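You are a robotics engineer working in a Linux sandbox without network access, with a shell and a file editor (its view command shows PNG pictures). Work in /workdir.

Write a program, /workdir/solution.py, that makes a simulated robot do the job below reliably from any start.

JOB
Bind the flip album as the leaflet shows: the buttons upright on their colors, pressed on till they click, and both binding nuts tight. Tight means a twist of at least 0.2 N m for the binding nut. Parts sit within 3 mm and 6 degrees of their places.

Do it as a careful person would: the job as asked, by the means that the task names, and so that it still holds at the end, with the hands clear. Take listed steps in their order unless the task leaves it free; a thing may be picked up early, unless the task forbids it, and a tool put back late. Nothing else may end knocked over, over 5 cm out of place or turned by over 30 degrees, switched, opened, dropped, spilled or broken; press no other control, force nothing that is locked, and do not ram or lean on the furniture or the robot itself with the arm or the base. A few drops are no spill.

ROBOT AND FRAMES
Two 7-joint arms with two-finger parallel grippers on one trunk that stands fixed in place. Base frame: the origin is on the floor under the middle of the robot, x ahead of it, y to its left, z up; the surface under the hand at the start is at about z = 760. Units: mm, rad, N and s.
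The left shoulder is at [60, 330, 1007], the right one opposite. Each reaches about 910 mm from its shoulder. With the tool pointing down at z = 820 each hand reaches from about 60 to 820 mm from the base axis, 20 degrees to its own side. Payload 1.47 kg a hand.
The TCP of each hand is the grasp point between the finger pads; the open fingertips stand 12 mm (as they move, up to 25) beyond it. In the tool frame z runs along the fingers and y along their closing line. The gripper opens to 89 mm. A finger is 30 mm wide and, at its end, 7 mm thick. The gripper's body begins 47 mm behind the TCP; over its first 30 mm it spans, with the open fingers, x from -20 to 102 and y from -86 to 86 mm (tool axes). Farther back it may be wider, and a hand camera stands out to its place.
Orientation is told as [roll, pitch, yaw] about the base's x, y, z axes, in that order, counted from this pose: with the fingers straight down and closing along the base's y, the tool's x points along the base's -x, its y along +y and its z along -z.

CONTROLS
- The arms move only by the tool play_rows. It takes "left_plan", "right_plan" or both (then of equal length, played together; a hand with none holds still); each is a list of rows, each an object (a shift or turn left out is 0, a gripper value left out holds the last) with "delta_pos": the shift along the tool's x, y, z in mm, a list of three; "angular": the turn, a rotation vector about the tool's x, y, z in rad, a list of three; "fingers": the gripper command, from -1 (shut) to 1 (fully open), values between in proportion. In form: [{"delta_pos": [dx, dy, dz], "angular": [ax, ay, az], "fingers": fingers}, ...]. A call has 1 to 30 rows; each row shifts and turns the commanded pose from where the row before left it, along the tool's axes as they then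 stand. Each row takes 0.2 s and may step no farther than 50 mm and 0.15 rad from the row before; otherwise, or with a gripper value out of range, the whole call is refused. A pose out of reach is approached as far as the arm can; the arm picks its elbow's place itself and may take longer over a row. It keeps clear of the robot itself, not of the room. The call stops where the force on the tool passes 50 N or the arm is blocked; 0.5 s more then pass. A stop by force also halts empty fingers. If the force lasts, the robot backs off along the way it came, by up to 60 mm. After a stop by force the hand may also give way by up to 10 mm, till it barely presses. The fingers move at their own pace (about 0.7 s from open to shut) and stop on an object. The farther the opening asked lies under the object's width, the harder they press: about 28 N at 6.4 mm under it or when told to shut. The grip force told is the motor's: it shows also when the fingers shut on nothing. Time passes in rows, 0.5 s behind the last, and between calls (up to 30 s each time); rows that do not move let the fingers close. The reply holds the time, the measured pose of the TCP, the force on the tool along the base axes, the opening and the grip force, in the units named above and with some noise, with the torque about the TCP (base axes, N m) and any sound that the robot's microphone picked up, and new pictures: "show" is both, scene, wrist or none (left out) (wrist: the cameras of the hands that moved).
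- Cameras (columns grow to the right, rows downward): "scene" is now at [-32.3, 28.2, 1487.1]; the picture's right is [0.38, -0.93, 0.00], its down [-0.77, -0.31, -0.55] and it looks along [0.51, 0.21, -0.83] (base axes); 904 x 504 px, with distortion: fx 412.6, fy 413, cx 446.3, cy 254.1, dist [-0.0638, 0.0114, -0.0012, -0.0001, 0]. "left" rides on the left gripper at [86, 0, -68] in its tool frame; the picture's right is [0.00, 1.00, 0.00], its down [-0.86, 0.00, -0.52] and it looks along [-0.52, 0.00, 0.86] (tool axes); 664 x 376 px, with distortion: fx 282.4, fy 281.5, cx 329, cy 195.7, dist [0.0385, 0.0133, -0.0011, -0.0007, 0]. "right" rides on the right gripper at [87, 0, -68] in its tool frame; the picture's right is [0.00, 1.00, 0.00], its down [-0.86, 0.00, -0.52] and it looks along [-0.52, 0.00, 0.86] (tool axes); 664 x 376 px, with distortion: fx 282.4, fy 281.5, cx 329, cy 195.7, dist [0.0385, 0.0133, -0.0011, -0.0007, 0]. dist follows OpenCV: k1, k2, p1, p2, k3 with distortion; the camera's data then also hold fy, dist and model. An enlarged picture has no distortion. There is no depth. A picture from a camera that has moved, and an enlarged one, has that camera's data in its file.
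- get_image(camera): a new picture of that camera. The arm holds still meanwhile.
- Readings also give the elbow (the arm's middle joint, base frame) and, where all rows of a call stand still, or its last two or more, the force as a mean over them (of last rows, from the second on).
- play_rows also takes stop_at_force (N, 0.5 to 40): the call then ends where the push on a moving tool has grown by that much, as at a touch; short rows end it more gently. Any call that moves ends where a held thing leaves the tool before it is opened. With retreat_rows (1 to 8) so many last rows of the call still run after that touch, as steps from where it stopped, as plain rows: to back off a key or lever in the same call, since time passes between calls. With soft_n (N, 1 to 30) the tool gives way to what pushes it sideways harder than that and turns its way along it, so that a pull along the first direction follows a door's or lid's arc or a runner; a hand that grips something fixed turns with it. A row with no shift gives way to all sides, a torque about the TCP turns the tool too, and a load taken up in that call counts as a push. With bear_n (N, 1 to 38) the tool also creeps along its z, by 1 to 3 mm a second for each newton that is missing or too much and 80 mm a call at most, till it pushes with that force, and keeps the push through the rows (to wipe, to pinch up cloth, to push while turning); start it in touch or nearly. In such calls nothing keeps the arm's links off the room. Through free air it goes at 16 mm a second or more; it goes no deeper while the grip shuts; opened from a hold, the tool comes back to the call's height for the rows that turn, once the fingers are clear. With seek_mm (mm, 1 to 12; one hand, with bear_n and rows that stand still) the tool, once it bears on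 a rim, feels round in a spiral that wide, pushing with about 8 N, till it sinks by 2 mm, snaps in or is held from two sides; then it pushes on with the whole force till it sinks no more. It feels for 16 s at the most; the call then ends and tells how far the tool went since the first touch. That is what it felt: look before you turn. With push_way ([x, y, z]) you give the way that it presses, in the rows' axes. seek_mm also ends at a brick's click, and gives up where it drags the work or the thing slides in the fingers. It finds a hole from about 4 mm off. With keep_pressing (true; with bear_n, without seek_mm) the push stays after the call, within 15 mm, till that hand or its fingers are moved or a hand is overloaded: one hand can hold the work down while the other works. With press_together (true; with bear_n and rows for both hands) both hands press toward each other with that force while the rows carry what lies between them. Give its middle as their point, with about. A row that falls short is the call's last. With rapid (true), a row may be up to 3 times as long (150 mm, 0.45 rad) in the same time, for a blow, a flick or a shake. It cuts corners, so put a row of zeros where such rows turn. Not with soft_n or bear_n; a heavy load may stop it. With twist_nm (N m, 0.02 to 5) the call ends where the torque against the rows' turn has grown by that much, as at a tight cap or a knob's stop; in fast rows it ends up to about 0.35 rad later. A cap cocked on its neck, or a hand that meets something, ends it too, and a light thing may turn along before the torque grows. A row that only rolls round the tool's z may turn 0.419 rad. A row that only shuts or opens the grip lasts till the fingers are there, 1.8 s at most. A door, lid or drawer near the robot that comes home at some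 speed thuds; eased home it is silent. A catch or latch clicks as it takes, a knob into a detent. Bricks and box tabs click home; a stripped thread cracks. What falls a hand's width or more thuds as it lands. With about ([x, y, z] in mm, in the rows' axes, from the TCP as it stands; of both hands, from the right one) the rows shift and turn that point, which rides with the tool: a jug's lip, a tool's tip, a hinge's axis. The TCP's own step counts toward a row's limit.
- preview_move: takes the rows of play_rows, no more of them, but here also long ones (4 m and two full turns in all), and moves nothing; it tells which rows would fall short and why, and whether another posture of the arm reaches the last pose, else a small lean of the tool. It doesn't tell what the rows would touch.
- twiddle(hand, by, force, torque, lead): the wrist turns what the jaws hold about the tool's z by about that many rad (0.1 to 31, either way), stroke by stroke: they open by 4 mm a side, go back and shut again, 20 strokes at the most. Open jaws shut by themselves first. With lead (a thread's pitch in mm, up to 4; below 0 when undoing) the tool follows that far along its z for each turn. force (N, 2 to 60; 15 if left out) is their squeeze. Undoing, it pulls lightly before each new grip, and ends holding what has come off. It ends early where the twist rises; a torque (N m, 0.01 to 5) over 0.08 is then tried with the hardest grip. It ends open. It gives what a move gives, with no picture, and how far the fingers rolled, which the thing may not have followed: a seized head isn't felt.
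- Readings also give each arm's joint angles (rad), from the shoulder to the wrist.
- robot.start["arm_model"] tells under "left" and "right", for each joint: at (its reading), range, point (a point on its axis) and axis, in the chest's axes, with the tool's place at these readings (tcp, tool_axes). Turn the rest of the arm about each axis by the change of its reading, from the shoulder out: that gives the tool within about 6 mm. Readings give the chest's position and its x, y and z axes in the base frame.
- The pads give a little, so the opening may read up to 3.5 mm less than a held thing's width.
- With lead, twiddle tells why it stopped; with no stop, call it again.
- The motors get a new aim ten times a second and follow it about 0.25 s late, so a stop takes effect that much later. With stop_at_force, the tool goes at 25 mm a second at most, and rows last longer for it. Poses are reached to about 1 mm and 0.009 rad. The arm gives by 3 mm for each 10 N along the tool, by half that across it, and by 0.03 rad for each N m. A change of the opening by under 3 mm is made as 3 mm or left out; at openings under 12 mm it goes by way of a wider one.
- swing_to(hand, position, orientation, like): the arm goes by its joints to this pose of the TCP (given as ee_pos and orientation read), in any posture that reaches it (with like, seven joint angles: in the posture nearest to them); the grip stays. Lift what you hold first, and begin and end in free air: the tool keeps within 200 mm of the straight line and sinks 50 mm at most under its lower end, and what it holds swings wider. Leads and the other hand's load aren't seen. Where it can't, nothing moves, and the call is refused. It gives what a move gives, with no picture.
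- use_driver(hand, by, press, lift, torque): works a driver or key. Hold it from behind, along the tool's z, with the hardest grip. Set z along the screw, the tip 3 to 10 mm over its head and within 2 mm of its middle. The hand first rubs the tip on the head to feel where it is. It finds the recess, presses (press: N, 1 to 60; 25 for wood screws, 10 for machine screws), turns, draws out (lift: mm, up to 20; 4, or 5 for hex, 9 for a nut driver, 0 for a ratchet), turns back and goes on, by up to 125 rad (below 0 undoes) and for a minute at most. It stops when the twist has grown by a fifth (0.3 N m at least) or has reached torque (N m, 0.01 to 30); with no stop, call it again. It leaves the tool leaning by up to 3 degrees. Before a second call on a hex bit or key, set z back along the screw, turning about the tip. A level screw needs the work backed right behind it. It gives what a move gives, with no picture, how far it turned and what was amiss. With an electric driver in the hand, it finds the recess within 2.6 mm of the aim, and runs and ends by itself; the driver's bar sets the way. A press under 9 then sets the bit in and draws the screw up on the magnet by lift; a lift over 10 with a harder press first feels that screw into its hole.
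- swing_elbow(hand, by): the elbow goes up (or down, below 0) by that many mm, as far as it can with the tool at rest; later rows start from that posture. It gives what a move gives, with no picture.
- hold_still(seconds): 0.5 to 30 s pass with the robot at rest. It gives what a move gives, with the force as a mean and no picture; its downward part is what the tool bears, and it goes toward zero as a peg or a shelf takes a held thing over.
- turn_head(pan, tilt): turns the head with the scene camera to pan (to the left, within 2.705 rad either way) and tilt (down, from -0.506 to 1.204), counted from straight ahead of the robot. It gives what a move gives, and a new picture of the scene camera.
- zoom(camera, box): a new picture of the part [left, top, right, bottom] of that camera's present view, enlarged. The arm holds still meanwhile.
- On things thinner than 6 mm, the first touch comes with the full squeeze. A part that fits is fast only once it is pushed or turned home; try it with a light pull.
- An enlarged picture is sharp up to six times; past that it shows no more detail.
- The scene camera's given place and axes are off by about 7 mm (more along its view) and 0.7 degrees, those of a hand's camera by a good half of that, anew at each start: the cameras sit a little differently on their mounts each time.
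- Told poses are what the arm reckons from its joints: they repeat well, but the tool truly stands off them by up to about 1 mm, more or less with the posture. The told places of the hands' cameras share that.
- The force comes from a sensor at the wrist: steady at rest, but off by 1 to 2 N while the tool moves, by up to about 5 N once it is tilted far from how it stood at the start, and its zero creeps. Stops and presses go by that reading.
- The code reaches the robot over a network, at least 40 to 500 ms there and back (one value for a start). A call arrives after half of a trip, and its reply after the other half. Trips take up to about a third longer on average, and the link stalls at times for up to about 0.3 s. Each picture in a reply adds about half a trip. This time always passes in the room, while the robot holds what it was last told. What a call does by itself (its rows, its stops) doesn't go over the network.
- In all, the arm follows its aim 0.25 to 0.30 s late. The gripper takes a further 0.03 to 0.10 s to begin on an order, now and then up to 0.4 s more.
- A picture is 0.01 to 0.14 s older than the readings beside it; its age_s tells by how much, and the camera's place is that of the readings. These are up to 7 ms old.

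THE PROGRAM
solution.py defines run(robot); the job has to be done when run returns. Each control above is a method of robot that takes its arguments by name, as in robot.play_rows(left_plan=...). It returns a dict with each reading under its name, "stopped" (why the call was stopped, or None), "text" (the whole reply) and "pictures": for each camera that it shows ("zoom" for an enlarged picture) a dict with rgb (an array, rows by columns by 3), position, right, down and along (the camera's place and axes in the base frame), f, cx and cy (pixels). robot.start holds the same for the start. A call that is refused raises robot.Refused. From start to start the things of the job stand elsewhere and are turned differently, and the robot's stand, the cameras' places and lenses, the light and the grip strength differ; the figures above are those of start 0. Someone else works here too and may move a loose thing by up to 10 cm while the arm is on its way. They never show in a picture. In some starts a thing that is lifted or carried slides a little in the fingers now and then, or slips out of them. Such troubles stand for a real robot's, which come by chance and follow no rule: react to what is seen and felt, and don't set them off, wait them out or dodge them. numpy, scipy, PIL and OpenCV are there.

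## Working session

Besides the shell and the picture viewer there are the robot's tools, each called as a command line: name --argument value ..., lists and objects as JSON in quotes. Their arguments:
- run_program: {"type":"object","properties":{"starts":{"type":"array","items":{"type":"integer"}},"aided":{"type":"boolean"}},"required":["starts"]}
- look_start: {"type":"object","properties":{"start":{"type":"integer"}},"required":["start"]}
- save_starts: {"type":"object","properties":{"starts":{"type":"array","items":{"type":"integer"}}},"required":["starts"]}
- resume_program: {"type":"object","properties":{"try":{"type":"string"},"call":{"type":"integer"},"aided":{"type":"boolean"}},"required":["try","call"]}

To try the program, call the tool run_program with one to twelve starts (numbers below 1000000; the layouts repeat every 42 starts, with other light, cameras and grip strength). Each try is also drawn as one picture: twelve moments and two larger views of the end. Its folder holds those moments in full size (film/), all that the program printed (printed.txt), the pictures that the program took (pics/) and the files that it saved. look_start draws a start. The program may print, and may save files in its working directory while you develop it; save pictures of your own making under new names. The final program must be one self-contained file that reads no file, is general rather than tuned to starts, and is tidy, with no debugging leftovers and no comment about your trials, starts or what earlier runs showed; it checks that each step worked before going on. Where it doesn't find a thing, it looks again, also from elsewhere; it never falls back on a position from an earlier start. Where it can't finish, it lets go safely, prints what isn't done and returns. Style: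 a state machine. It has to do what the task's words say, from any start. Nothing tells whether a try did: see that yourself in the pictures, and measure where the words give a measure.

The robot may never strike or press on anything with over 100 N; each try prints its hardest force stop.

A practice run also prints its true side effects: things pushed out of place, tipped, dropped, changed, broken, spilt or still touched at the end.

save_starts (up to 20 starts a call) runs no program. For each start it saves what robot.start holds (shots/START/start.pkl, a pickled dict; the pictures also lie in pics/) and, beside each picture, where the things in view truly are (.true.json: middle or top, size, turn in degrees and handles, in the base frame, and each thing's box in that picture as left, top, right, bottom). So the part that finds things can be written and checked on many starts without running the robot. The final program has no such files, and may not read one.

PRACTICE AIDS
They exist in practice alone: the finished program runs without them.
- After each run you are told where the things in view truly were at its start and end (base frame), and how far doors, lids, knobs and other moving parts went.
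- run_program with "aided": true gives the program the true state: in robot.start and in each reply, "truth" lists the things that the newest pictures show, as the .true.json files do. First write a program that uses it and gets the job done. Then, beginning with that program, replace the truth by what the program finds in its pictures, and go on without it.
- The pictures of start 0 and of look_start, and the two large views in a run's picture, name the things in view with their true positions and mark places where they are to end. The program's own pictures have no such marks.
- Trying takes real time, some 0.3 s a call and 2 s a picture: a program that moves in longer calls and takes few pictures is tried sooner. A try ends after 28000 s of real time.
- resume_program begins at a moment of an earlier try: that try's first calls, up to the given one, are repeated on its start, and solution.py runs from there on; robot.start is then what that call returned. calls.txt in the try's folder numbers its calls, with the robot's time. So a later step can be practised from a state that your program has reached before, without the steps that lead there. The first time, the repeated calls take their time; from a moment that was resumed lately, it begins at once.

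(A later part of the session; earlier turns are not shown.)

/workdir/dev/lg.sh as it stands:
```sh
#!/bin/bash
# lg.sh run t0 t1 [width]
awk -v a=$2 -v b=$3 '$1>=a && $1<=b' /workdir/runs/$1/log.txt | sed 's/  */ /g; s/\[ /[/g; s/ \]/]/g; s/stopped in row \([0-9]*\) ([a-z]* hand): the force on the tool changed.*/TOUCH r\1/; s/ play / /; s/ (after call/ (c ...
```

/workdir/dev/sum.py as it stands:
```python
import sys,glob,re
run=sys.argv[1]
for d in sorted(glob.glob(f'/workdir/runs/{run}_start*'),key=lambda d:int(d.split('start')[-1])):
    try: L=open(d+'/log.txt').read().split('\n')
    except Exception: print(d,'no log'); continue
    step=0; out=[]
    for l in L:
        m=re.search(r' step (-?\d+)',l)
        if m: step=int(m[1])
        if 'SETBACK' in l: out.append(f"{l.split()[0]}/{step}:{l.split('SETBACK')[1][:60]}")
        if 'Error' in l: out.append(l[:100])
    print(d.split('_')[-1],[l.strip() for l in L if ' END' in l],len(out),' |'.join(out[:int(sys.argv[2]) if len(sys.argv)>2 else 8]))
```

run_program --starts '[84,85,86,87,88,89,90,91,92,93]' --aided true

```text
start 84: the program ran to its end; ended at 1338 s after 525 calls; force stops 0; side effects: none; picture: runs/053_start84/film.png
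truly, at the start (base frame, mm): spacer strip middle [387.0, -140.0, 778.0], turned -90.0 degrees; green album page middle [423.0, 345.0, 779.0], turned -90.0 degrees; spacer strip middle [431.0, -140.0, 778.0], turned -90.0 degrees; cream album page middle [527.0, 500.0, 779.0], turned -90.0 degrees; spacer strip middle [475.0, -140.0, 778.0], turned -90.0 degrees; purple album page middle [423.0, 15.0, 779.0], turned -90.0 degrees; spacer strip middle [519.0, -140.0, 778.0], turned -90.0 degrees; orange album page middle [423.0, 500.0, 779.0], turned -90.0 degrees; spacer strip middle [563.0, -140.0, 778.0], turned -90.0 degrees; album front cover middle [527.0, 345.0, 778.0], turned -90.0 degrees; washer middle [395.0, 210.0, 776.0], turned -90.0 degrees; washer middle [395.0, 150.0, 776.0], turned -90.0 degrees; pumpkin button middle [354.0, 18.0, 769.0], turned -111.0 degrees; ghost button middle [606.0, 75.0, 765.0], turned 5.0 degrees; cat button middle [552.0, -6.0, 771.0], turned 70.0 degrees; bat button middle [584.0, 306.0, 771.0], turned 86.0 degrees
truly, at the end (base frame, mm): spacer strip middle [495.0, 179.0, 816.0], turned -90.0 degrees; green album page middle [475.0, 179.0, 791.0], turned -90.0 degrees; spacer strip middle [495.0, 179.0, 800.0], turned -90.0 degrees; cream album page middle [475.0, 179.0, 799.0], turned -90.0 degrees; spacer strip middle [495.0, 179.0, 784.0], turned -90.0 degrees; purple album page middle [475.0, 180.0, 807.0], turned -90.0 degrees; spacer strip middle [495.0, 179.0, 792.0], turned -90.0 degrees; orange album page middle [475.0, 179.0, 815.0], turned -90.0 degrees; spacer strip middle [495.0, 179.0, 808.0], turned -90.0 degrees; album front cover middle [475.0, 179.0, 822.0], turned -90.0 degrees; washer middle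 [495.0, 219.0, 823.0], turned 10.0 degrees; washer middle [495.0, 140.0, 823.0], turned 15.0 degrees; pumpkin button middle [462.0, 221.0, 826.0], turned -90.0 degrees; ghost button middle [462.0, 193.0, 827.0], turned -90.0 degrees; cat button middle [462.0, 165.0, 827.0], turned -90.0 degrees; bat button middle [462.0, 137.0, 827.0], turned -91.0 degrees
The album is bound.

start 85: the program ran to its end; ended at 970 s after 514 calls; force stops 0; side effects: none; picture: runs/053_start85/film.png
truly, at the start (base frame, mm): spacer strip middle [387.0, -140.0, 778.0], turned -90.0 degrees; green album page middle [423.0, 345.0, 779.0], turned -90.0 degrees; spacer strip middle [431.0, -140.0, 778.0], turned -90.0 degrees; cream album page middle [527.0, 500.0, 779.0], turned -90.0 degrees; spacer strip middle [475.0, -140.0, 778.0], turned -90.0 degrees; purple album page middle [423.0, 15.0, 779.0], turned -90.0 degrees; spacer strip middle [519.0, -140.0, 778.0], turned -90.0 degrees; orange album page middle [423.0, 500.0, 779.0], turned -90.0 degrees; spacer strip middle [563.0, -140.0, 778.0], turned -90.0 degrees; album front cover middle [527.0, 345.0, 778.0], turned -90.0 degrees; washer middle [395.0, 210.0, 776.0], turned -90.0 degrees; washer middle [395.0, 150.0, 776.0], turned -90.0 degrees; pumpkin button middle [508.0, 73.0, 771.0], turned 131.0 degrees; ghost button middle [582.0, -20.0, 771.0], turned 95.0 degrees; cat button middle [601.0, 102.0, 768.0], turned 57.0 degrees; bat button middle [593.0, 43.0, 770.0], turned -15.0 degrees
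truly, at the end (base frame, mm): spacer strip middle [496.0, 180.0, 815.0], turned -90.0 degrees; green album page middle [475.0, 179.0, 791.0], turned -90.0 degrees; spacer strip middle [496.0, 179.0, 799.0], turned -90.0 degrees; cream album page middle [476.0, 179.0, 799.0], turned -90.0 degrees; spacer strip middle [496.0, 180.0, 784.0], turned -90.0 degrees; purple album page middle [476.0, 180.0, 806.0], turned -90.0 degrees; spacer strip middle [495.0, 179.0, 792.0], turned -90.0 degrees; orange album page middle [476.0, 179.0, 814.0], turned -90.0 degrees; spacer strip middle [496.0, 180.0, 807.0], turned -90.0 degrees; album front cover middle [476.0, 180.0, 822.0], turned -90.0 degrees; washer middle [395.0, 210.0, 776.0], turned -90.0 degrees; washer middle [395.0, 150.0, 776.0], turned -90.0 degrees; pumpkin button middle [463.0, 222.0, 826.0], turned -90.0 degrees; ghost button middle [463.0, 194.0, 826.0], turned -91.0 degrees; cat button middle [463.0, 166.0, 826.0], turned -90.0 degrees; bat button middle [593.0, 44.0, 770.0], turned -17.0 degrees
Not done: bat button, washer, washer, nut, nut

start 86: the program ran to its end; ended at 1285 s after 550 calls; force stops 0; side effects: none; picture: runs/053_start86/film.png
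truly, at the start (base frame, mm): spacer strip middle [387.0, -240.0, 778.0], turned -90.0 degrees; green album page middle [423.0, 245.0, 779.0], turned -90.0 degrees; spacer strip middle [431.0, -240.0, 778.0], turned -90.0 degrees; cream album page middle [527.0, 400.0, 779.0], turned -90.0 degrees; spacer strip middle [475.0, -240.0, 778.0], turned -90.0 degrees; purple album page middle [423.0, -85.0, 779.0], turned -90.0 degrees; spacer strip middle [519.0, -240.0, 778.0], turned -90.0 degrees; orange album page middle [423.0, 400.0, 779.0], turned -90.0 degrees; spacer strip middle [563.0, -240.0, 778.0], turned -90.0 degrees; album front cover middle [527.0, 245.0, 778.0], turned -90.0 degrees; washer middle [395.0, 110.0, 776.0], turned -90.0 degrees; washer middle [395.0, 50.0, 776.0], turned -90.0 degrees; pumpkin button middle [609.0, -39.0, 765.0], turned -71.0 degrees; ghost button middle [355.0, 55.0, 769.0], turned 27.0 degrees; cat button middle [517.0, -64.0, 771.0], turned 171.0 degrees; bat button middle [595.0, 204.0, 769.0], turned 8.0 degrees
truly, at the end (base frame, mm): spacer strip middle [495.0, 80.0, 816.0], turned -90.0 degrees; green album page middle [475.0, 80.0, 791.0], turned -90.0 degrees; spacer strip middle [496.0, 80.0, 800.0], turned -90.0 degrees; cream album page middle [476.0, 80.0, 799.0], turned -90.0 degrees; spacer strip middle [495.0, 80.0, 784.0], turned -90.0 degrees; purple album page middle [476.0, 80.0, 807.0], turned -90.0 degrees; spacer strip middle [496.0, 80.0, 792.0], turned -90.0 degrees; orange album page middle [475.0, 79.0, 815.0], turned -90.0 degrees; spacer strip middle [496.0, 79.0, 808.0], turned -90.0 degrees; album front cover middle [475.0, 79.0, 822.0], turned -90.0 degrees; washer middle [495.0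, 120.0, 823.0], turned 59.0 degrees; washer middle [495.0, 40.0, 823.0], turned -42.0 degrees; pumpkin button middle [462.0, 121.0, 827.0], turned -90.0 degrees; ghost button middle [462.0, 93.0, 827.0], turned -90.0 degrees; cat button middle [462.0, 65.0, 827.0], turned -90.0 degrees; bat button middle [462.0, 37.0, 827.0], turned -92.0 degrees
The album is bound.

start 87: the program ran to its end; ended at 1238 s after 567 calls; force stops 0; side effects: none; picture: runs/053_start87/film.png
truly, at the start (base frame, mm): spacer strip middle [337.0, -90.0, 778.0], turned -90.0 degrees; green album page middle [373.0, 395.0, 779.0], turned -90.0 degrees; spacer strip middle [381.0, -90.0, 778.0], turned -90.0 degrees; cream album page middle [477.0, 550.0, 779.0], turned -90.0 degrees; spacer strip middle [425.0, -90.0, 778.0], turned -90.0 degrees; purple album page middle [373.0, 65.0, 779.0], turned -90.0 degrees; spacer strip middle [469.0, -90.0, 778.0], turned -90.0 degrees; orange album page middle [373.0, 550.0, 779.0], turned -90.0 degrees; spacer strip middle [513.0, -90.0, 778.0], turned -90.0 degrees; album front cover middle [477.0, 395.0, 778.0], turned -90.0 degrees; washer middle [345.0, 260.0, 776.0], turned -90.0 degrees; washer middle [345.0, 200.0, 776.0], turned -90.0 degrees; pumpkin button middle [467.0, 93.0, 771.0], turned -131.0 degrees; ghost button middle [543.0, 88.0, 770.0], turned 115.0 degrees; cat button middle [547.0, 250.0, 768.0], turned -12.0 degrees; bat button middle [505.0, 271.0, 771.0], turned 57.0 degrees
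truly, at the end (base frame, mm): spacer strip middle [445.0, 229.0, 816.0], turned -90.0 degrees; green album page middle [425.0, 230.0, 791.0], turned -90.0 degrees; spacer strip middle [445.0, 229.0, 800.0], turned -90.0 degrees; cream album page middle [425.0, 229.0, 799.0], turned -90.0 degrees; spacer strip middle [445.0, 230.0, 784.0], turned -91.0 degrees; purple album page middle [425.0, 229.0, 807.0], turned -90.0 degrees; spacer strip middle [445.0, 229.0, 792.0], turned -90.0 degrees; orange album page middle [425.0, 229.0, 815.0], turned -90.0 degrees; spacer strip middle [445.0, 230.0, 808.0], turned -90.0 degrees; album front cover middle [425.0, 230.0, 822.0], turned -91.0 degrees; washer middle [446.0, 269.0, 823.0], turned 50.0 degrees; washer middle [444.0, 190.0, 823.0], turned 66.0 degrees; pumpkin button middle [412.0, 272.0, 827.0], turned -91.0 degrees; ghost button middle [412.0, 244.0, 827.0], turned -91.0 degrees; cat button middle [412.0, 216.0, 827.0], turned -90.0 degrees; bat button middle [412.0, 188.0, 827.0], turned -91.0 degrees
The album is bound.

start 88: the program ran to its end; ended at 1431 s after 602 calls; force stops 0; side effects: none; picture: runs/053_start88/film.png
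truly, at the start (base frame, mm): spacer strip middle [387.0, -90.0, 778.0], turned -90.0 degrees; green album page middle [423.0, 395.0, 779.0], turned -90.0 degrees; spacer strip middle [431.0, -90.0, 778.0], turned -90.0 degrees; cream album page middle [527.0, 550.0, 779.0], turned -90.0 degrees; spacer strip middle [475.0, -90.0, 778.0], turned -90.0 degrees; purple album page middle [423.0, 65.0, 779.0], turned -90.0 degrees; spacer strip middle [519.0, -90.0, 778.0], turned -90.0 degrees; orange album page middle [423.0, 550.0, 779.0], turned -90.0 degrees; spacer strip middle [563.0, -90.0, 778.0], turned -90.0 degrees; album front cover middle [527.0, 395.0, 778.0], turned -90.0 degrees; washer middle [395.0, 260.0, 776.0], turned -90.0 degrees; washer middle [395.0, 200.0, 776.0], turned -90.0 degrees; pumpkin button middle [388.0, 300.0, 771.0], turned -39.0 degrees; ghost button middle [604.0, 252.0, 765.0], turned 1.0 degrees; cat button middle [549.0, 252.0, 771.0], turned -47.0 degrees; bat button middle [589.0, 37.0, 771.0], turned 146.0 degrees
truly, at the end (base frame, mm): spacer strip middle [495.0, 231.0, 816.0], turned -90.0 degrees; green album page middle [475.0, 231.0, 791.0], turned -90.0 degrees; spacer strip middle [495.0, 231.0, 800.0], turned -90.0 degrees; cream album page middle [475.0, 231.0, 799.0], turned -90.0 degrees; spacer strip middle [495.0, 231.0, 784.0], turned -90.0 degrees; purple album page middle [475.0, 231.0, 807.0], turned -90.0 degrees; spacer strip middle [495.0, 231.0, 792.0], turned -90.0 degrees; orange album page middle [475.0, 231.0, 815.0], turned -90.0 degrees; spacer strip middle [495.0, 231.0, 808.0], turned -90.0 degrees; album front cover middle [475.0, 231.0, 822.0], turned -90.0 degrees; washer middle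 [495.0, 271.0, 823.0], turned -96.0 degrees; washer middle [495.0, 191.0, 823.0], turned -56.0 degrees; pumpkin button middle [462.0, 273.0, 827.0], turned -90.0 degrees; ghost button middle [462.0, 245.0, 827.0], turned -90.0 degrees; cat button middle [462.0, 217.0, 827.0], turned -90.0 degrees; bat button middle [462.0, 189.0, 827.0], turned -90.0 degrees
The album is bound.

start 89: the program ran to its end; ended at 1414 s after 637 calls; force stops 0; side effects: none; picture: runs/053_start89/film.png
truly, at the start (base frame, mm): spacer strip middle [537.0, -240.0, 778.0], turned -90.0 degrees; green album page middle [573.0, 245.0, 779.0], turned -90.0 degrees; spacer strip middle [581.0, -240.0, 778.0], turned -90.0 degrees; cream album page middle [677.0, 400.0, 779.0], turned -90.0 degrees; spacer strip middle [625.0, -240.0, 778.0], turned -90.0 degrees; purple album page middle [573.0, -85.0, 779.0], turned -90.0 degrees; spacer strip middle [669.0, -240.0, 778.0], turned -90.0 degrees; orange album page middle [573.0, 400.0, 779.0], turned -90.0 degrees; spacer strip middle [713.0, -240.0, 778.0], turned -90.0 degrees; album front cover middle [677.0, 245.0, 778.0], turned -90.0 degrees; washer middle [545.0, 110.0, 776.0], turned -90.0 degrees; washer middle [545.0, 50.0, 776.0], turned -90.0 degrees; pumpkin button middle [503.0, -193.0, 768.0], turned -24.0 degrees; ghost button middle [725.0, 3.0, 771.0], turned 40.0 degrees; cat button middle [632.0, -36.0, 771.0], turned -51.0 degrees; bat button middle [755.0, -300.0, 765.0], turned -137.0 degrees
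truly, at the end (base frame, mm): spacer strip middle [645.0, 80.0, 816.0], turned 90.0 degrees; green album page middle [625.0, 80.0, 791.0], turned -90.0 degrees; spacer strip middle [645.0, 80.0, 800.0], turned 90.0 degrees; cream album page middle [625.0, 80.0, 799.0], turned -90.0 degrees; spacer strip middle [645.0, 79.0, 784.0], turned 90.0 degrees; purple album page middle [625.0, 80.0, 807.0], turned -90.0 degrees; spacer strip middle [645.0, 80.0, 792.0], turned 90.0 degrees; orange album page middle [625.0, 79.0, 815.0], turned -91.0 degrees; spacer strip middle [645.0, 79.0, 808.0], turned 90.0 degrees; album front cover middle [625.0, 80.0, 822.0], turned -91.0 degrees; washer middle [645.0, 119.0, 823.0], turned 7.0 degrees; washer middle [644.0, 40.0, 823.0], turned 11.0 degrees; pumpkin button middle [613.0, 122.0, 827.0], turned -92.0 degrees; ghost button middle [612.0, 94.0, 827.0], turned -93.0 degrees; cat button middle [611.0, 66.0, 827.0], turned -92.0 degrees; bat button middle [611.0, 38.0, 827.0], turned -92.0 degrees
The album is bound.

start 90: the program ran to its end; ended at 1216 s after 546 calls; force stops 0; side effects: none; picture: runs/053_start90/film.png
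truly, at the start (base frame, mm): spacer strip middle [437.0, -140.0, 778.0], turned -90.0 degrees; green album page middle [473.0, 345.0, 779.0], turned -90.0 degrees; spacer strip middle [481.0, -140.0, 778.0], turned -90.0 degrees; cream album page middle [577.0, 500.0, 779.0], turned -90.0 degrees; spacer strip middle [525.0, -140.0, 778.0], turned -90.0 degrees; purple album page middle [473.0, 15.0, 779.0], turned -90.0 degrees; spacer strip middle [569.0, -140.0, 778.0], turned -90.0 degrees; orange album page middle [473.0, 500.0, 779.0], turned -90.0 degrees; spacer strip middle [613.0, -140.0, 778.0], turned -90.0 degrees; album front cover middle [577.0, 345.0, 778.0], turned -90.0 degrees; washer middle [445.0, 210.0, 776.0], turned -90.0 degrees; washer middle [445.0, 150.0, 776.0], turned -90.0 degrees; pumpkin button middle [570.0, -3.0, 771.0], turned -147.0 degrees; ghost button middle [523.0, -229.0, 769.0], turned 67.0 degrees; cat button middle [419.0, -52.0, 771.0], turned -81.0 degrees; bat button middle [531.0, 100.0, 771.0], turned 104.0 degrees
truly, at the end (base frame, mm): spacer strip middle [545.0, 179.0, 816.0], turned -91.0 degrees; green album page middle [525.0, 180.0, 791.0], turned -90.0 degrees; spacer strip middle [545.0, 179.0, 800.0], turned -90.0 degrees; cream album page middle [525.0, 180.0, 799.0], turned -90.0 degrees; spacer strip middle [545.0, 179.0, 784.0], turned -91.0 degrees; purple album page middle [525.0, 180.0, 807.0], turned -90.0 degrees; spacer strip middle [545.0, 179.0, 792.0], turned -90.0 degrees; orange album page middle [525.0, 180.0, 815.0], turned -90.0 degrees; spacer strip middle [545.0, 179.0, 808.0], turned -91.0 degrees; album front cover middle [525.0, 179.0, 822.0], turned -91.0 degrees; washer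 middle [545.0, 219.0, 823.0], turned 51.0 degrees; washer middle [545.0, 139.0, 823.0], turned 49.0 degrees; pumpkin button middle [513.0, 222.0, 827.0], turned -91.0 degrees; ghost button middle [512.0, 194.0, 827.0], turned -91.0 degrees; cat button middle [512.0, 166.0, 827.0], turned -91.0 degrees; bat button middle [512.0, 138.0, 827.0], turned -91.0 degrees
The album is bound.

start 91: the program ran to its end; ended at 1393 s after 569 calls; force stops 0; side effects: none; picture: runs/053_start91/film.png
truly, at the start (base frame, mm): spacer strip middle [487.0, -340.0, 778.0], turned -90.0 degrees; green album page middle [523.0, 145.0, 779.0], turned -90.0 degrees; spacer strip middle [531.0, -340.0, 778.0], turned -90.0 degrees; cream album page middle [627.0, 300.0, 779.0], turned -90.0 degrees; spacer strip middle [575.0, -340.0, 778.0], turned -90.0 degrees; purple album page middle [523.0, -185.0, 779.0], turned -90.0 degrees; spacer strip middle [619.0, -340.0, 778.0], turned -90.0 degrees; orange album page middle [523.0, 300.0, 779.0], turned -90.0 degrees; spacer strip middle [663.0, -340.0, 778.0], turned -90.0 degrees; album front cover middle [627.0, 145.0, 778.0], turned -90.0 degrees; washer middle [495.0, 10.0, 776.0], turned -90.0 degrees; washer middle [495.0, -50.0, 776.0], turned -90.0 degrees; pumpkin button middle [694.0, -181.0, 770.0], turned 145.0 degrees; ghost button middle [457.0, -162.0, 770.0], turned 45.0 degrees; cat button middle [585.0, -212.0, 771.0], turned 28.0 degrees; bat button middle [694.0, -109.0, 770.0], turned -102.0 degrees
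truly, at the end (base frame, mm): spacer strip middle [595.0, -20.0, 816.0], turned -90.0 degrees; green album page middle [575.0, -19.0, 791.0], turned -90.0 degrees; spacer strip middle [595.0, -20.0, 800.0], turned -90.0 degrees; cream album page middle [575.0, -20.0, 799.0], turned -90.0 degrees; spacer strip middle [595.0, -20.0, 784.0], turned -90.0 degrees; purple album page middle [575.0, -20.0, 807.0], turned -90.0 degrees; spacer strip middle [595.0, -20.0, 792.0], turned -90.0 degrees; orange album page middle [575.0, -20.0, 815.0], turned -90.0 degrees; spacer strip middle [595.0, -20.0, 808.0], turned -90.0 degrees; album front cover middle [575.0, -19.0, 822.0], turned -90.0 degrees; washer middle [595.0, 20.0, 823.0], turned -59.0 degrees; washer middle [594.0, -60.0, 823.0], turned 7.0 degrees; pumpkin button middle [563.0, 23.0, 827.0], turned -90.0 degrees; ghost button middle [563.0, -5.0, 827.0], turned -90.0 degrees; cat button middle [562.0, -33.0, 827.0], turned -90.0 degrees; bat button middle [562.0, -61.0, 827.0], turned -90.0 degrees
The album is bound.

start 92: the program ran to its end; ended at 1098 s after 511 calls; force stops 0; side effects: none; picture: runs/053_start92/film.png
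truly, at the start (base frame, mm): spacer strip middle [387.0, -90.0, 778.0], turned -90.0 degrees; green album page middle [423.0, 395.0, 779.0], turned -90.0 degrees; spacer strip middle [431.0, -90.0, 778.0], turned -90.0 degrees; cream album page middle [527.0, 550.0, 779.0], turned -90.0 degrees; spacer strip middle [475.0, -90.0, 778.0], turned -90.0 degrees; purple album page middle [423.0, 65.0, 779.0], turned -90.0 degrees; spacer strip middle [519.0, -90.0, 778.0], turned -90.0 degrees; orange album page middle [423.0, 550.0, 779.0], turned -90.0 degrees; spacer strip middle [563.0, -90.0, 778.0], turned -90.0 degrees; album front cover middle [527.0, 395.0, 778.0], turned -90.0 degrees; washer middle [395.0, 260.0, 776.0], turned -90.0 degrees; washer middle [395.0, 200.0, 776.0], turned -90.0 degrees; pumpkin button middle [516.0, 59.0, 771.0], turned 174.0 degrees; ghost button middle [571.0, 34.0, 771.0], turned 103.0 degrees; cat button middle [548.0, 176.0, 771.0], turned 65.0 degrees; bat button middle [432.0, 212.0, 771.0], turned 94.0 degrees
truly, at the end (base frame, mm): spacer strip middle [495.0, 230.0, 816.0], turned -90.0 degrees; green album page middle [475.0, 230.0, 791.0], turned -90.0 degrees; spacer strip middle [495.0, 231.0, 800.0], turned -90.0 degrees; cream album page middle [475.0, 230.0, 799.0], turned -90.0 degrees; spacer strip middle [495.0, 230.0, 784.0], turned -90.0 degrees; purple album page middle [475.0, 230.0, 807.0], turned -90.0 degrees; spacer strip middle [495.0, 230.0, 792.0], turned -90.0 degrees; orange album page middle [475.0, 230.0, 815.0], turned -90.0 degrees; spacer strip middle [495.0, 231.0, 808.0], turned -90.0 degrees; album front cover middle [475.0, 231.0, 822.0], turned -91.0 degrees; washer middle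 [496.0, 271.0, 823.0], turned 61.0 degrees; washer middle [494.0, 190.0, 823.0], turned -79.0 degrees; pumpkin button middle [462.0, 273.0, 827.0], turned -90.0 degrees; ghost button middle [462.0, 245.0, 827.0], turned -91.0 degrees; cat button middle [462.0, 217.0, 827.0], turned -90.0 degrees; bat button middle [462.0, 189.0, 827.0], turned -91.0 degrees
The album is bound.

start 93: the program ran to its end; ended at 1239 s after 549 calls; force stops 0; side effects: none; picture: runs/053_start93/film.png
truly, at the start (base frame, mm): spacer strip middle [337.0, -140.0, 778.0], turned -90.0 degrees; green album page middle [373.0, 345.0, 779.0], turned -90.0 degrees; spacer strip middle [381.0, -140.0, 778.0], turned -90.0 degrees; cream album page middle [477.0, 500.0, 779.0], turned -90.0 degrees; spacer strip middle [425.0, -140.0, 778.0], turned -90.0 degrees; purple album page middle [373.0, 15.0, 779.0], turned -90.0 degrees; spacer strip middle [469.0, -140.0, 778.0], turned -90.0 degrees; orange album page middle [373.0, 500.0, 779.0], turned -90.0 degrees; spacer strip middle [513.0, -140.0, 778.0], turned -90.0 degrees; album front cover middle [477.0, 345.0, 778.0], turned -90.0 degrees; washer middle [345.0, 210.0, 776.0], turned -90.0 degrees; washer middle [345.0, 150.0, 776.0], turned -90.0 degrees; pumpkin button middle [558.0, 35.0, 765.0], turned 62.0 degrees; ghost button middle [552.0, 223.0, 765.0], turned -33.0 degrees; cat button middle [488.0, 121.0, 771.0], turned 103.0 degrees; bat button middle [535.0, -38.0, 771.0], turned -3.0 degrees
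truly, at the end (base frame, mm): spacer strip middle [445.0, 180.0, 816.0], turned -91.0 degrees; green album page middle [425.0, 180.0, 791.0], turned -91.0 degrees; spacer strip middle [445.0, 179.0, 800.0], turned -91.0 degrees; cream album page middle [425.0, 180.0, 799.0], turned -91.0 degrees; spacer strip middle [445.0, 180.0, 784.0], turned -91.0 degrees; purple album page middle [425.0, 180.0, 807.0], turned -91.0 degrees; spacer strip middle [445.0, 180.0, 792.0], turned -91.0 degrees; orange album page middle [425.0, 180.0, 815.0], turned -91.0 degrees; spacer strip middle [445.0, 179.0, 808.0], turned -91.0 degrees; album front cover middle [425.0, 181.0, 822.0], turned -91.0 degrees; washer middle [445.0, 220.0, 823.0], turned -24.0 degrees; washer middle [444.0, 140.0, 823.0], turned -124.0 degrees; pumpkin button middle [413.0, 223.0, 827.0], turned -91.0 degrees; ghost button middle [412.0, 195.0, 827.0], turned -91.0 degrees; cat button middle [412.0, 167.0, 827.0], turned -90.0 degrees; bat button middle [411.0, 139.0, 827.0], turned -90.0 degrees
The album is bound.
```

```bash
cd /workdir; python dev/sum.py 053 2>&1 | cut -c1-200 | head -70; n=$(grep -n 'step 13' runs/053_start85/log.txt | head -1 | cut -d: -f1); tail -n +$n runs/053_start85/log.txt | grep -v ' c[0-9]* \|CHOOSE\|RECOVER' | cut -c1-230 | head -90
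```

```text
start84 ['1337.9 END 18'] 1 1102.3/17: the nut slipped out of the fingers
start85 ['969.8 END 13'] 16 314.8/7: the orange page slipped out of the fingers |621.5/13: the bat button is not where it was seen |654.8/13: the right arm fell short |678.0/13: the right arm fell sho
start86 ['1285.1 END 18'] 0 
start87 ['1238.4 END 18'] 2 773.9/16: the nut slipped out of the fingers |811.1/16: the nut slipped out of the fingers
start88 ['1431.0 END 18'] 6 89.0/1: the green page slipped out of the fingers |543.5/11: the fingers did not get hold of the ghost button |554.1/11: the ghost button is not where it was seen |604.6/11
start89 ['1413.9 END 18'] 1 953.8/15: the washer is not in its place
start90 ['1215.5 END 18'] 0 
start91 ['1393.2 END 18'] 2 1148.6/17: the fingers met something over the nut |1171.5/17: the fingers met something over the nut
start92 ['1097.5 END 18'] 0 
start93 ['1239.1 END 18'] 0 
  613.3 LOOK step 13 (after call 363)
  618.5    measure#74 bat button 0.39 shift [ 3.29  1.04 -4.68] tilt 92 [520.   309.92 769.55] yaw 89.8 lean [-92.1   0.3] | err [-73.02 260.92  -0.27] true yaw -17.0 tilt 35
  621.5    measure#75 bat button 0.39 shift [4.66 1.39 1.72] tilt 92 [521.37 310.26 775.96] yaw 89.8 lean [-92.    0.4] | err [-71.65 261.27   6.13] true yaw -17.0 tilt 35
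  621.5 !! SETBACK the bat button is not where it was seen
  621.5 SEARCH step 13 (after call 367)
  625.9    sightings#76 0 of 2 missing ['bat button']
  631.9    sightings#78 0 of 2 missing ['bat button']
  642.3    sightings#80 2 of 2 missing []
  642.3        bat button 0.70 [-23.06 -44.43  62.33] yaw -167.0 lean [ 20.9 -93. ] tilt 95
  642.3        bat button 0.71 [ 125.25 -136.14    3.57] yaw -55.1 lean [ 1.  30.7] tilt 31
  654.8 !! SETBACK the right arm fell short
  654.8 SEARCH step 13 (after call 381)
  665.8    sightings#84 2 of 2 missing []
  665.8        bat button 0.70 [-12.45 -42.    62.42] yaw 13.3 lean [-19.4  82.8] tilt 85
  665.8        bat button 0.70 [ 105.32 -136.63    9.86] yaw -179.8 lean [   0.8 -101.6] tilt 102
  678.0 !! SETBACK the right arm fell short
  678.0 SEARCH step 13 (after call 391)
  688.4    sightings#88 2 of 2 missing []
  688.4        bat button 0.70 [-23.19 -44.47  62.48] yaw -167.0 lean [ 21.2 -93.1] tilt 95
  688.4        bat button 0.72 [ 125.25 -136.14    3.57] yaw -58.4 lean [ 1.  30.7] tilt 31
  700.6 !! SETBACK the right arm fell short
  700.6 SEARCH step 13 (after call 401)
  711.1    sightings#92 2 of 2 missing []
  711.1        bat button 0.70 [-12.42 -41.92  62.39] yaw 13.1 lean [-19.2  82.9] tilt 85
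  711.1        bat button 0.70 [ 104.56 -136.6    10.72] yaw -179.6 lean [   0.4 -101.5] tilt 102
  723.8 !! SETBACK the right arm fell short
  723.8 SEARCH step 13 (after call 411)
  734.9    sightings#96 2 of 2 missing []
  734.9        bat button 0.70 [-12.51 -42.    62.5 ] yaw 13.4 lean [-19.5  82.7] tilt 85
  734.9        bat button 0.70 [ 105.43 -136.58    9.74] yaw -179.7 lean [   0.2 -101.6] tilt 102
  747.8 !! SETBACK the right arm fell short
  747.8 SEARCH step 13 (after call 421)
  758.9    sightings#100 2 of 2 missing []
  758.9        bat button 0.70 [-23.   -44.44  62.24] yaw -166.9 lean [ 21.4 -92.9] tilt 95
  758.9        bat button 0.70 [ 105.31 -136.58    9.87] yaw -179.8 lean [  -0.  -101.5] tilt 102
  772.1 !! SETBACK the right arm fell short
  772.1 SEARCH step 13 (after call 431)
  783.2    sightings#104 2 of 2 missing []
  783.2        bat button 0.70 [-12.47 -41.99  62.44] yaw 13.4 lean [-19.5  82.7] tilt 85
  783.2        bat button 0.70 [ 104.75 -136.61   10.5 ] yaw -179.6 lean [   0.4 -101.6] tilt 102
  796.2 !! SETBACK the right arm fell short
  796.2 SEARCH step 13 (after call 441)
  807.4    sightings#108 2 of 2 missing []
  807.4        bat button 0.70 [-23.09 -44.42  62.36] yaw -167.2 lean [ 20.7 -93.1] tilt 95
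  807.4        bat button 0.70 [ 117.01 -136.27   10.03] yaw -45.8 lean [-0.2 18.4] tilt 18
  819.6 !! SETBACK the right arm fell short
  819.6 SEARCH step 13 (after call 451)
  830.7    sightings#112 2 of 2 missing []
  830.7        bat button 0.70 [-12.4  -41.97  62.35] yaw 13.1 lean [-19.2  82.8] tilt 85
  830.7        bat button 0.70 [ 105.3  -136.6     9.89] yaw -179.6 lean [   0.5 -101.6] tilt 102
  843.5 !! SETBACK the right arm fell short
  843.5 SEARCH step 13 (after call 461)
  854.6    sightings#116 2 of 2 missing []
  854.6        bat button 0.70 [-23.01 -44.41  62.24] yaw -167.0 lean [ 20.9 -93.1] tilt 95
  854.6        bat button 0.70 [ 107.06 -136.52    7.82] yaw -179.7 lean [   0.2 -101.2] tilt 101
  867.0 !! SETBACK the right arm fell short
  867.0 SEARCH step 13 (after call 471)
  877.3    sightings#120 2 of 2 missing []
  877.3        bat button 0.70 [-22.93 -44.4   62.13] yaw -167.0 lean [ 21.2 -92.9] tilt 95
  877.3        bat button 0.70 [ 125.27 -136.18    3.56] yaw -51.3 lean [ 1.2 30.7] tilt 31
  889.0 !! SETBACK the right arm fell short
  889.0 SEARCH step 13 (after call 481)
  899.4    sightings#124 2 of 2 missing []
  899.4        bat button 0.70 [-12.57 -42.01  62.57] yaw 13.3 lean [-19.4  82.8] tilt 85
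  899.4        bat button 0.72 [ 116.68 -136.4    10.7 ] yaw -57.0 lean [ 1.3 18.7] tilt 19
  912.6 !! SETBACK the right arm fell short
  912.6 SEARCH step 13 (after call 491)
  922.9    sightings#128 2 of 2 missing []
  922.9        bat button 0.70 [-23.02 -44.43  62.27] yaw -166.9 lean [ 21.4 -92.9] tilt 95
  922.9        bat button 0.70 [ 105.37 -136.59    9.82] yaw -179.6 lean [   0.4 -101.5] tilt 101
  936.2 !! SETBACK the right arm fell short
  936.2 SEARCH step 13 (after call 501)
  947.2    sightings#132 2 of 2 missing []
  947.2        bat button 0.70 [-22.99 -44.42  62.22] yaw -167.0 lean [ 21.2 -93. ] tilt 95
  947.2        bat button 0.70 [ 105.58 -136.59    9.56] yaw -179.8 lean [   0.7 -101.5] tilt 102
  959.4 !! SETBACK the right arm fell short
  959.4 GIVE_UP step 13 (after call 511)
  969.8 END 13
```

```bash
cd /workdir; head -30 runs/053_start85/log.txt | cut -c1-200; dev/lg.sh 053_start85 621 680 260 | cut -c1-260; echo; dev/lg.sh 053_start85 959 980 260
```

```text
    0.0 SURVEY step -1 (after call 0)
    3.2       c1 play l 13  [ 329.6  540.6 1059.8] [-0.   0.   1.8] F [0.1 0.3 0. ] w 88.8 0.0  q [ 0.4 -0.7 -0.8  2.2 -0.5  1.5 -1.5]   
    4.5       c2 swin l 0  [ 330.   539.8 1059.5] [ 0.   -0.01  1.8 ] F [0.1 0.  0.3] w 88.8 0.0     
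    7.8       c3 play r 13  [ 330.  -540.1 1060. ] [-0.    0.01 -1.81] F [ 0.7  0.4 -0.1] w 88.8 0.1  q [ 0.5 -0.8 -0.8  2.2 -0.5  1.6 -1.4]   
    9.2       c4 swin r 0  [ 330.2 -540.  1059.4] [ 0.   0.  -1.8] F [ 0.5 -0.2  0.3] w 88.8 0.0     
    9.2    sightings#0 18 of 18 missing []
    9.2        pumpkin button 0.98 [  35.04 -106.85    7.71] yaw -138.7 lean [0.5 1.8] tilt 2
    9.2        ghost button 0.95 [ 107.96 -200.11    9.11] yaw -175.1 lean [-0.8  0. ] tilt 1
    9.2        cat button 0.89 [129.06 -78.16   4.66] yaw 143.3 lean [ 1.9 16.7] tilt 17
    9.2        nut 0.78 [80.07 48.6  19.23] yaw 0.5 lean [0.2 0.6] tilt 1
    9.2        nut 0.79 [  47.62 -190.18   18.59] yaw -5.9 lean [0.1 1. ] tilt 1
    9.2        washer 0.73 [-74.92 -28.15   3.61] yaw -0.0 lean [-3.2 -0.9] tilt 3
    9.2        washer 0.69 [-74.37  32.87   2.74] yaw 0.0 lean [-3.5 -2.6] tilt 4
    9.2        bat button 0.70 [ 37.14 122.28   7.38] yaw -153.2 lean [ 45.2 -91.3] tilt 102
    9.2 REGISTER step 0 (after call 9)
   27.2       c10 play l 19  [429.7 183.1 898.4] [-0.    0.01  1.57] F [ 0.  -0.1  0.2] w 88.8 0.0  q [ 0.3 -0.2  0.   2.4  0.   0.9 -1.2]   
   28.1       c11 play l 1  [429.8 183.  899. ] [-0.    0.01  1.57] F [0.2 0.1 0. ] w 88.8 0.0     
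   29.4       c13 play l 1  [429.8 183.1 899. ] [-0.    0.01  1.57] F [ 0.2 -0.1  0.2] w 49.9 0.1     
   30.6       c15 play l 1  [429.8 183.1 899. ] [-0.    0.01  1.57] F [ 0.  -0.2  0. ] w 20.0 0.1     
   32.4       c17 play l 4  [458.2 203.6 917.2] [ 0.   -0.    1.57] F [ 0.2 -0.1  0. ] w 69.9 0.2     
   32.4    measure#4 back cover 0.73 shift [16.88 -4.29  1.26] turn [ 0.29  0.58 -0.14] [475.08 179.02 782.06] yaw 0.0 lean [0.3 0.6] 
   32.4 CHOOSE step 0 (after call 18)
   32.4    plan spacer left BIND gap 12 w 14 G [ 0.    0.   19.32] yaw 90.0 lean [0. 0.] tool [ 475.25 -140.4   800.32] yaw 88.0 lean [0. 0.] goal [495.2  179.42 786.8 ] yaw 0.0 lean [0. 0.] cpu 0.1
   32.4 LOOK step 0 (after call 18)
   36.9       c19 play l 16  [ 477.7 -120.4  891.4] [ 0.   -0.    1.54] F [-0.3  0.1 -0.1] w 69.9 0.0  q [ 0.6  0.6  0.2  1.5 -0.1  1.1 -0.7]   
   36.9    measure#5 spacer 0.88 shift [-0.01  0.07 -0.07] tilt 1 [ 475.24 -140.3   780.93] yaw -0.1 lean [-0.6  0.1] | err [ 0.24 -0.33 -0.07] true yaw -90.0 tilt 0
   36.9 CHOOSE step 0 (after call 20)
   36.9    plan spacer left BIND gap 12 w 14 G [ 0.    0.   19.32] yaw 90.0 lean [0. 0.] tool [ 475.24 -140.32  800.32] yaw 89.9 lean [0. 0.] goal [495.2  179.42 786.8 ] yaw 0.0 lean [0. 0.] cpu 0.1
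   36.9 PICK step 0 (after call 20)
   39.4       c21 play l 5  [ 476.3 -140.1  831. ] [-0.    0.    1.57] F [0.2 0.  0.3] w 26.0 0.1     
 621.5 c366 r 3 [486.7 276.6 889.7] [-0.08 0.18 -2.62] F [1. 0.3 0.4] w 69.7 0.0 
 621.5 measure#75 bat button 0.39 shift [4.66 1.39 1.72] tilt 92 [521.37 310.26 775.96] yaw 89.8 lean [-92. 0.4] | err [-71.65 261.27 6.13] true yaw -17.0 tilt 35
 621.5 !! SETBACK the bat button is not where it was seen
 621.5 RECOVER step 13 (c 367)
 621.5 SEARCH step 13 (c 367)
 625.9 c368 r 11 [489.3 247.1 940.2] [0.24 0.32 -1.53] F [0.8 0.2 0.7] w 69.7 0.1 q [0.8 0.6 0.2 1.4 -0.1 0.7 -0.6] 
 625.9 sightings#76 0 of 2 missing ['bat button']
 631.9 c370 r 25 [488.6 285. 953.1] [-0.24 -0.32 1.6] F [0.9 0. 0.9] w 69.7 0.0 q [1.2 0.8 -0.4 1.2 0.3 0.9 2.4] 
 631.9 sightings#78 0 of 2 missing ['bat button']
 638.8 c372 r 30 [352.5 -419. 1047.6] [0.02 -0.06 0.64] F [1.1 0.2 0.1] w 69.7 0.1 q [0.7 -0.9 -0.7 2.3 -0.5 1.5 2.7] 
 640.6 c373 r 6 [329.2 -540.5 1059.6] [0. 0. 0.48] F [0.9 0.1 0.3] w 69.7 0.0 
 642.3 c374 swin r 0 [330.1 -539.4 1059.9] [-0. 0. 0.48] F [1. 0. 0.3] w 69.7 0.1 
 642.3 sightings#80 2 of 2 missing []
 642.3 bat button 0.70 [-23.06 -44.43 62.33] yaw -167.0 lean [20.9 -93.] tilt 95
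 642.3 bat button 0.71 [125.25 -136.14 3.57] yaw -55.1 lean [1. 30.7] tilt 31
 654.0 c380 r 30 [467.1 95.7 964.6] [0. -0.01 0.24] F [1.1 -0.1 0.2] w 69.7 0.2 q [-1.5 -1.5 1.1 1.4 1.5 2. 3.1] 
 654.8 c381 r 1 [467. 95.4 960.1] [0. -0.01 0.24] F [1. 0.1 0.3] w 69.7 0.1 
 654.8 !! SETBACK the right arm fell short
 654.8 RECOVER step 13 (c 381)
 654.8 CHOOSE step 13 (c 381)
 654.8 SEARCH step 13 (c 381)
 655.8 c382 swin r 0 [467. 95.6 960.3] [0. -0.01 0.24] F [1.2 -0.3 0.1] w 69.7 0.1 q [-1.5 -1.4 1.2 1.4 1.5 2. 3.1] 
 663.0 c383 r 29 [331. -539.2 1060.9] [0. 0. 0.48] F [0.8 -0.3 0.3] w 69.7 0.0 q [-1.9 -0.9 0.8 2.2 0.6 1.6 1.4] 
 665.8 c384 swin r 0 [329.9 -540. 1059.8] [0. 0. 0.48] F [1.1 0.2 0.2] w 69.7 0.1 
 665.8 sightings#84 2 of 2 missing []
 665.8 bat button 0.70 [-12.45 -42. 62.42] yaw 13.3 lean [-19.4 82.8] tilt 85
 665.8 bat button 0.70 [105.32 -136.63 9.86] yaw -179.8 lean [0.8 -101.6] tilt 102
 677.2 c390 r 30 [462.6 96. 963.] [-0.01 -0. 0.24] F [0.7 -0.3 0.3] w 69.7 0.1 q [-1.5 -1.5 1.1 1.4 1.5 2. 3.1] 
 678.0 c391 r 1 [462.8 95.7 959.4] [-0.01 -0. 0.23] F [0.9 -0.3 0.5] w 69.7 0.0 
 678.0 !! SETBACK the right arm fell short
 678.0 RECOVER step 13 (c 391)
 678.0 CHOOSE step 13 (c 391)
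 678.0 SEARCH step 13 (c 391)
 679.1 c392 swin r 0 [462.7 95.9 959.4] [-0.01 0. 0.23] F [1.3 0.1 -0.1] w 69.7 0.0 q [-1.5 -1.5 1.2 1.4 1.5 2. 3.1] 

 959.4 c511 r 1 [469. 96.6 958.2] [-0. 0. 0.24] F [1. 0. 0.8] w 69.7 0.0 
 959.4 !! SETBACK the right arm fell short
 959.4 GIVE_UP step 13 (c 511)
 960.5 c512 swin r 0 [468.8 96.3 957.7] [-0. 0. 0.24] F [0.7 0. 0.2] w 69.7 0.0 q [-1.5 -1.5 1.2 1.4 1.5 2. 3.1] 
 966.9 c513 r 29 [329.1 -540.5 1059.5] [0. -0. 0.48] F [1. 0.1 0.] w 69.7 0.1 q [-2. -0.9 0.8 2.2 0.6 1.7 1.4] 
 969.8 c514 swin r 0 [330.3 -539.3 1059.5] [-0. 0.01 0.49] F [1.1 0.5 0.6] w 69.7 0.0 
 969.8 END 13
```

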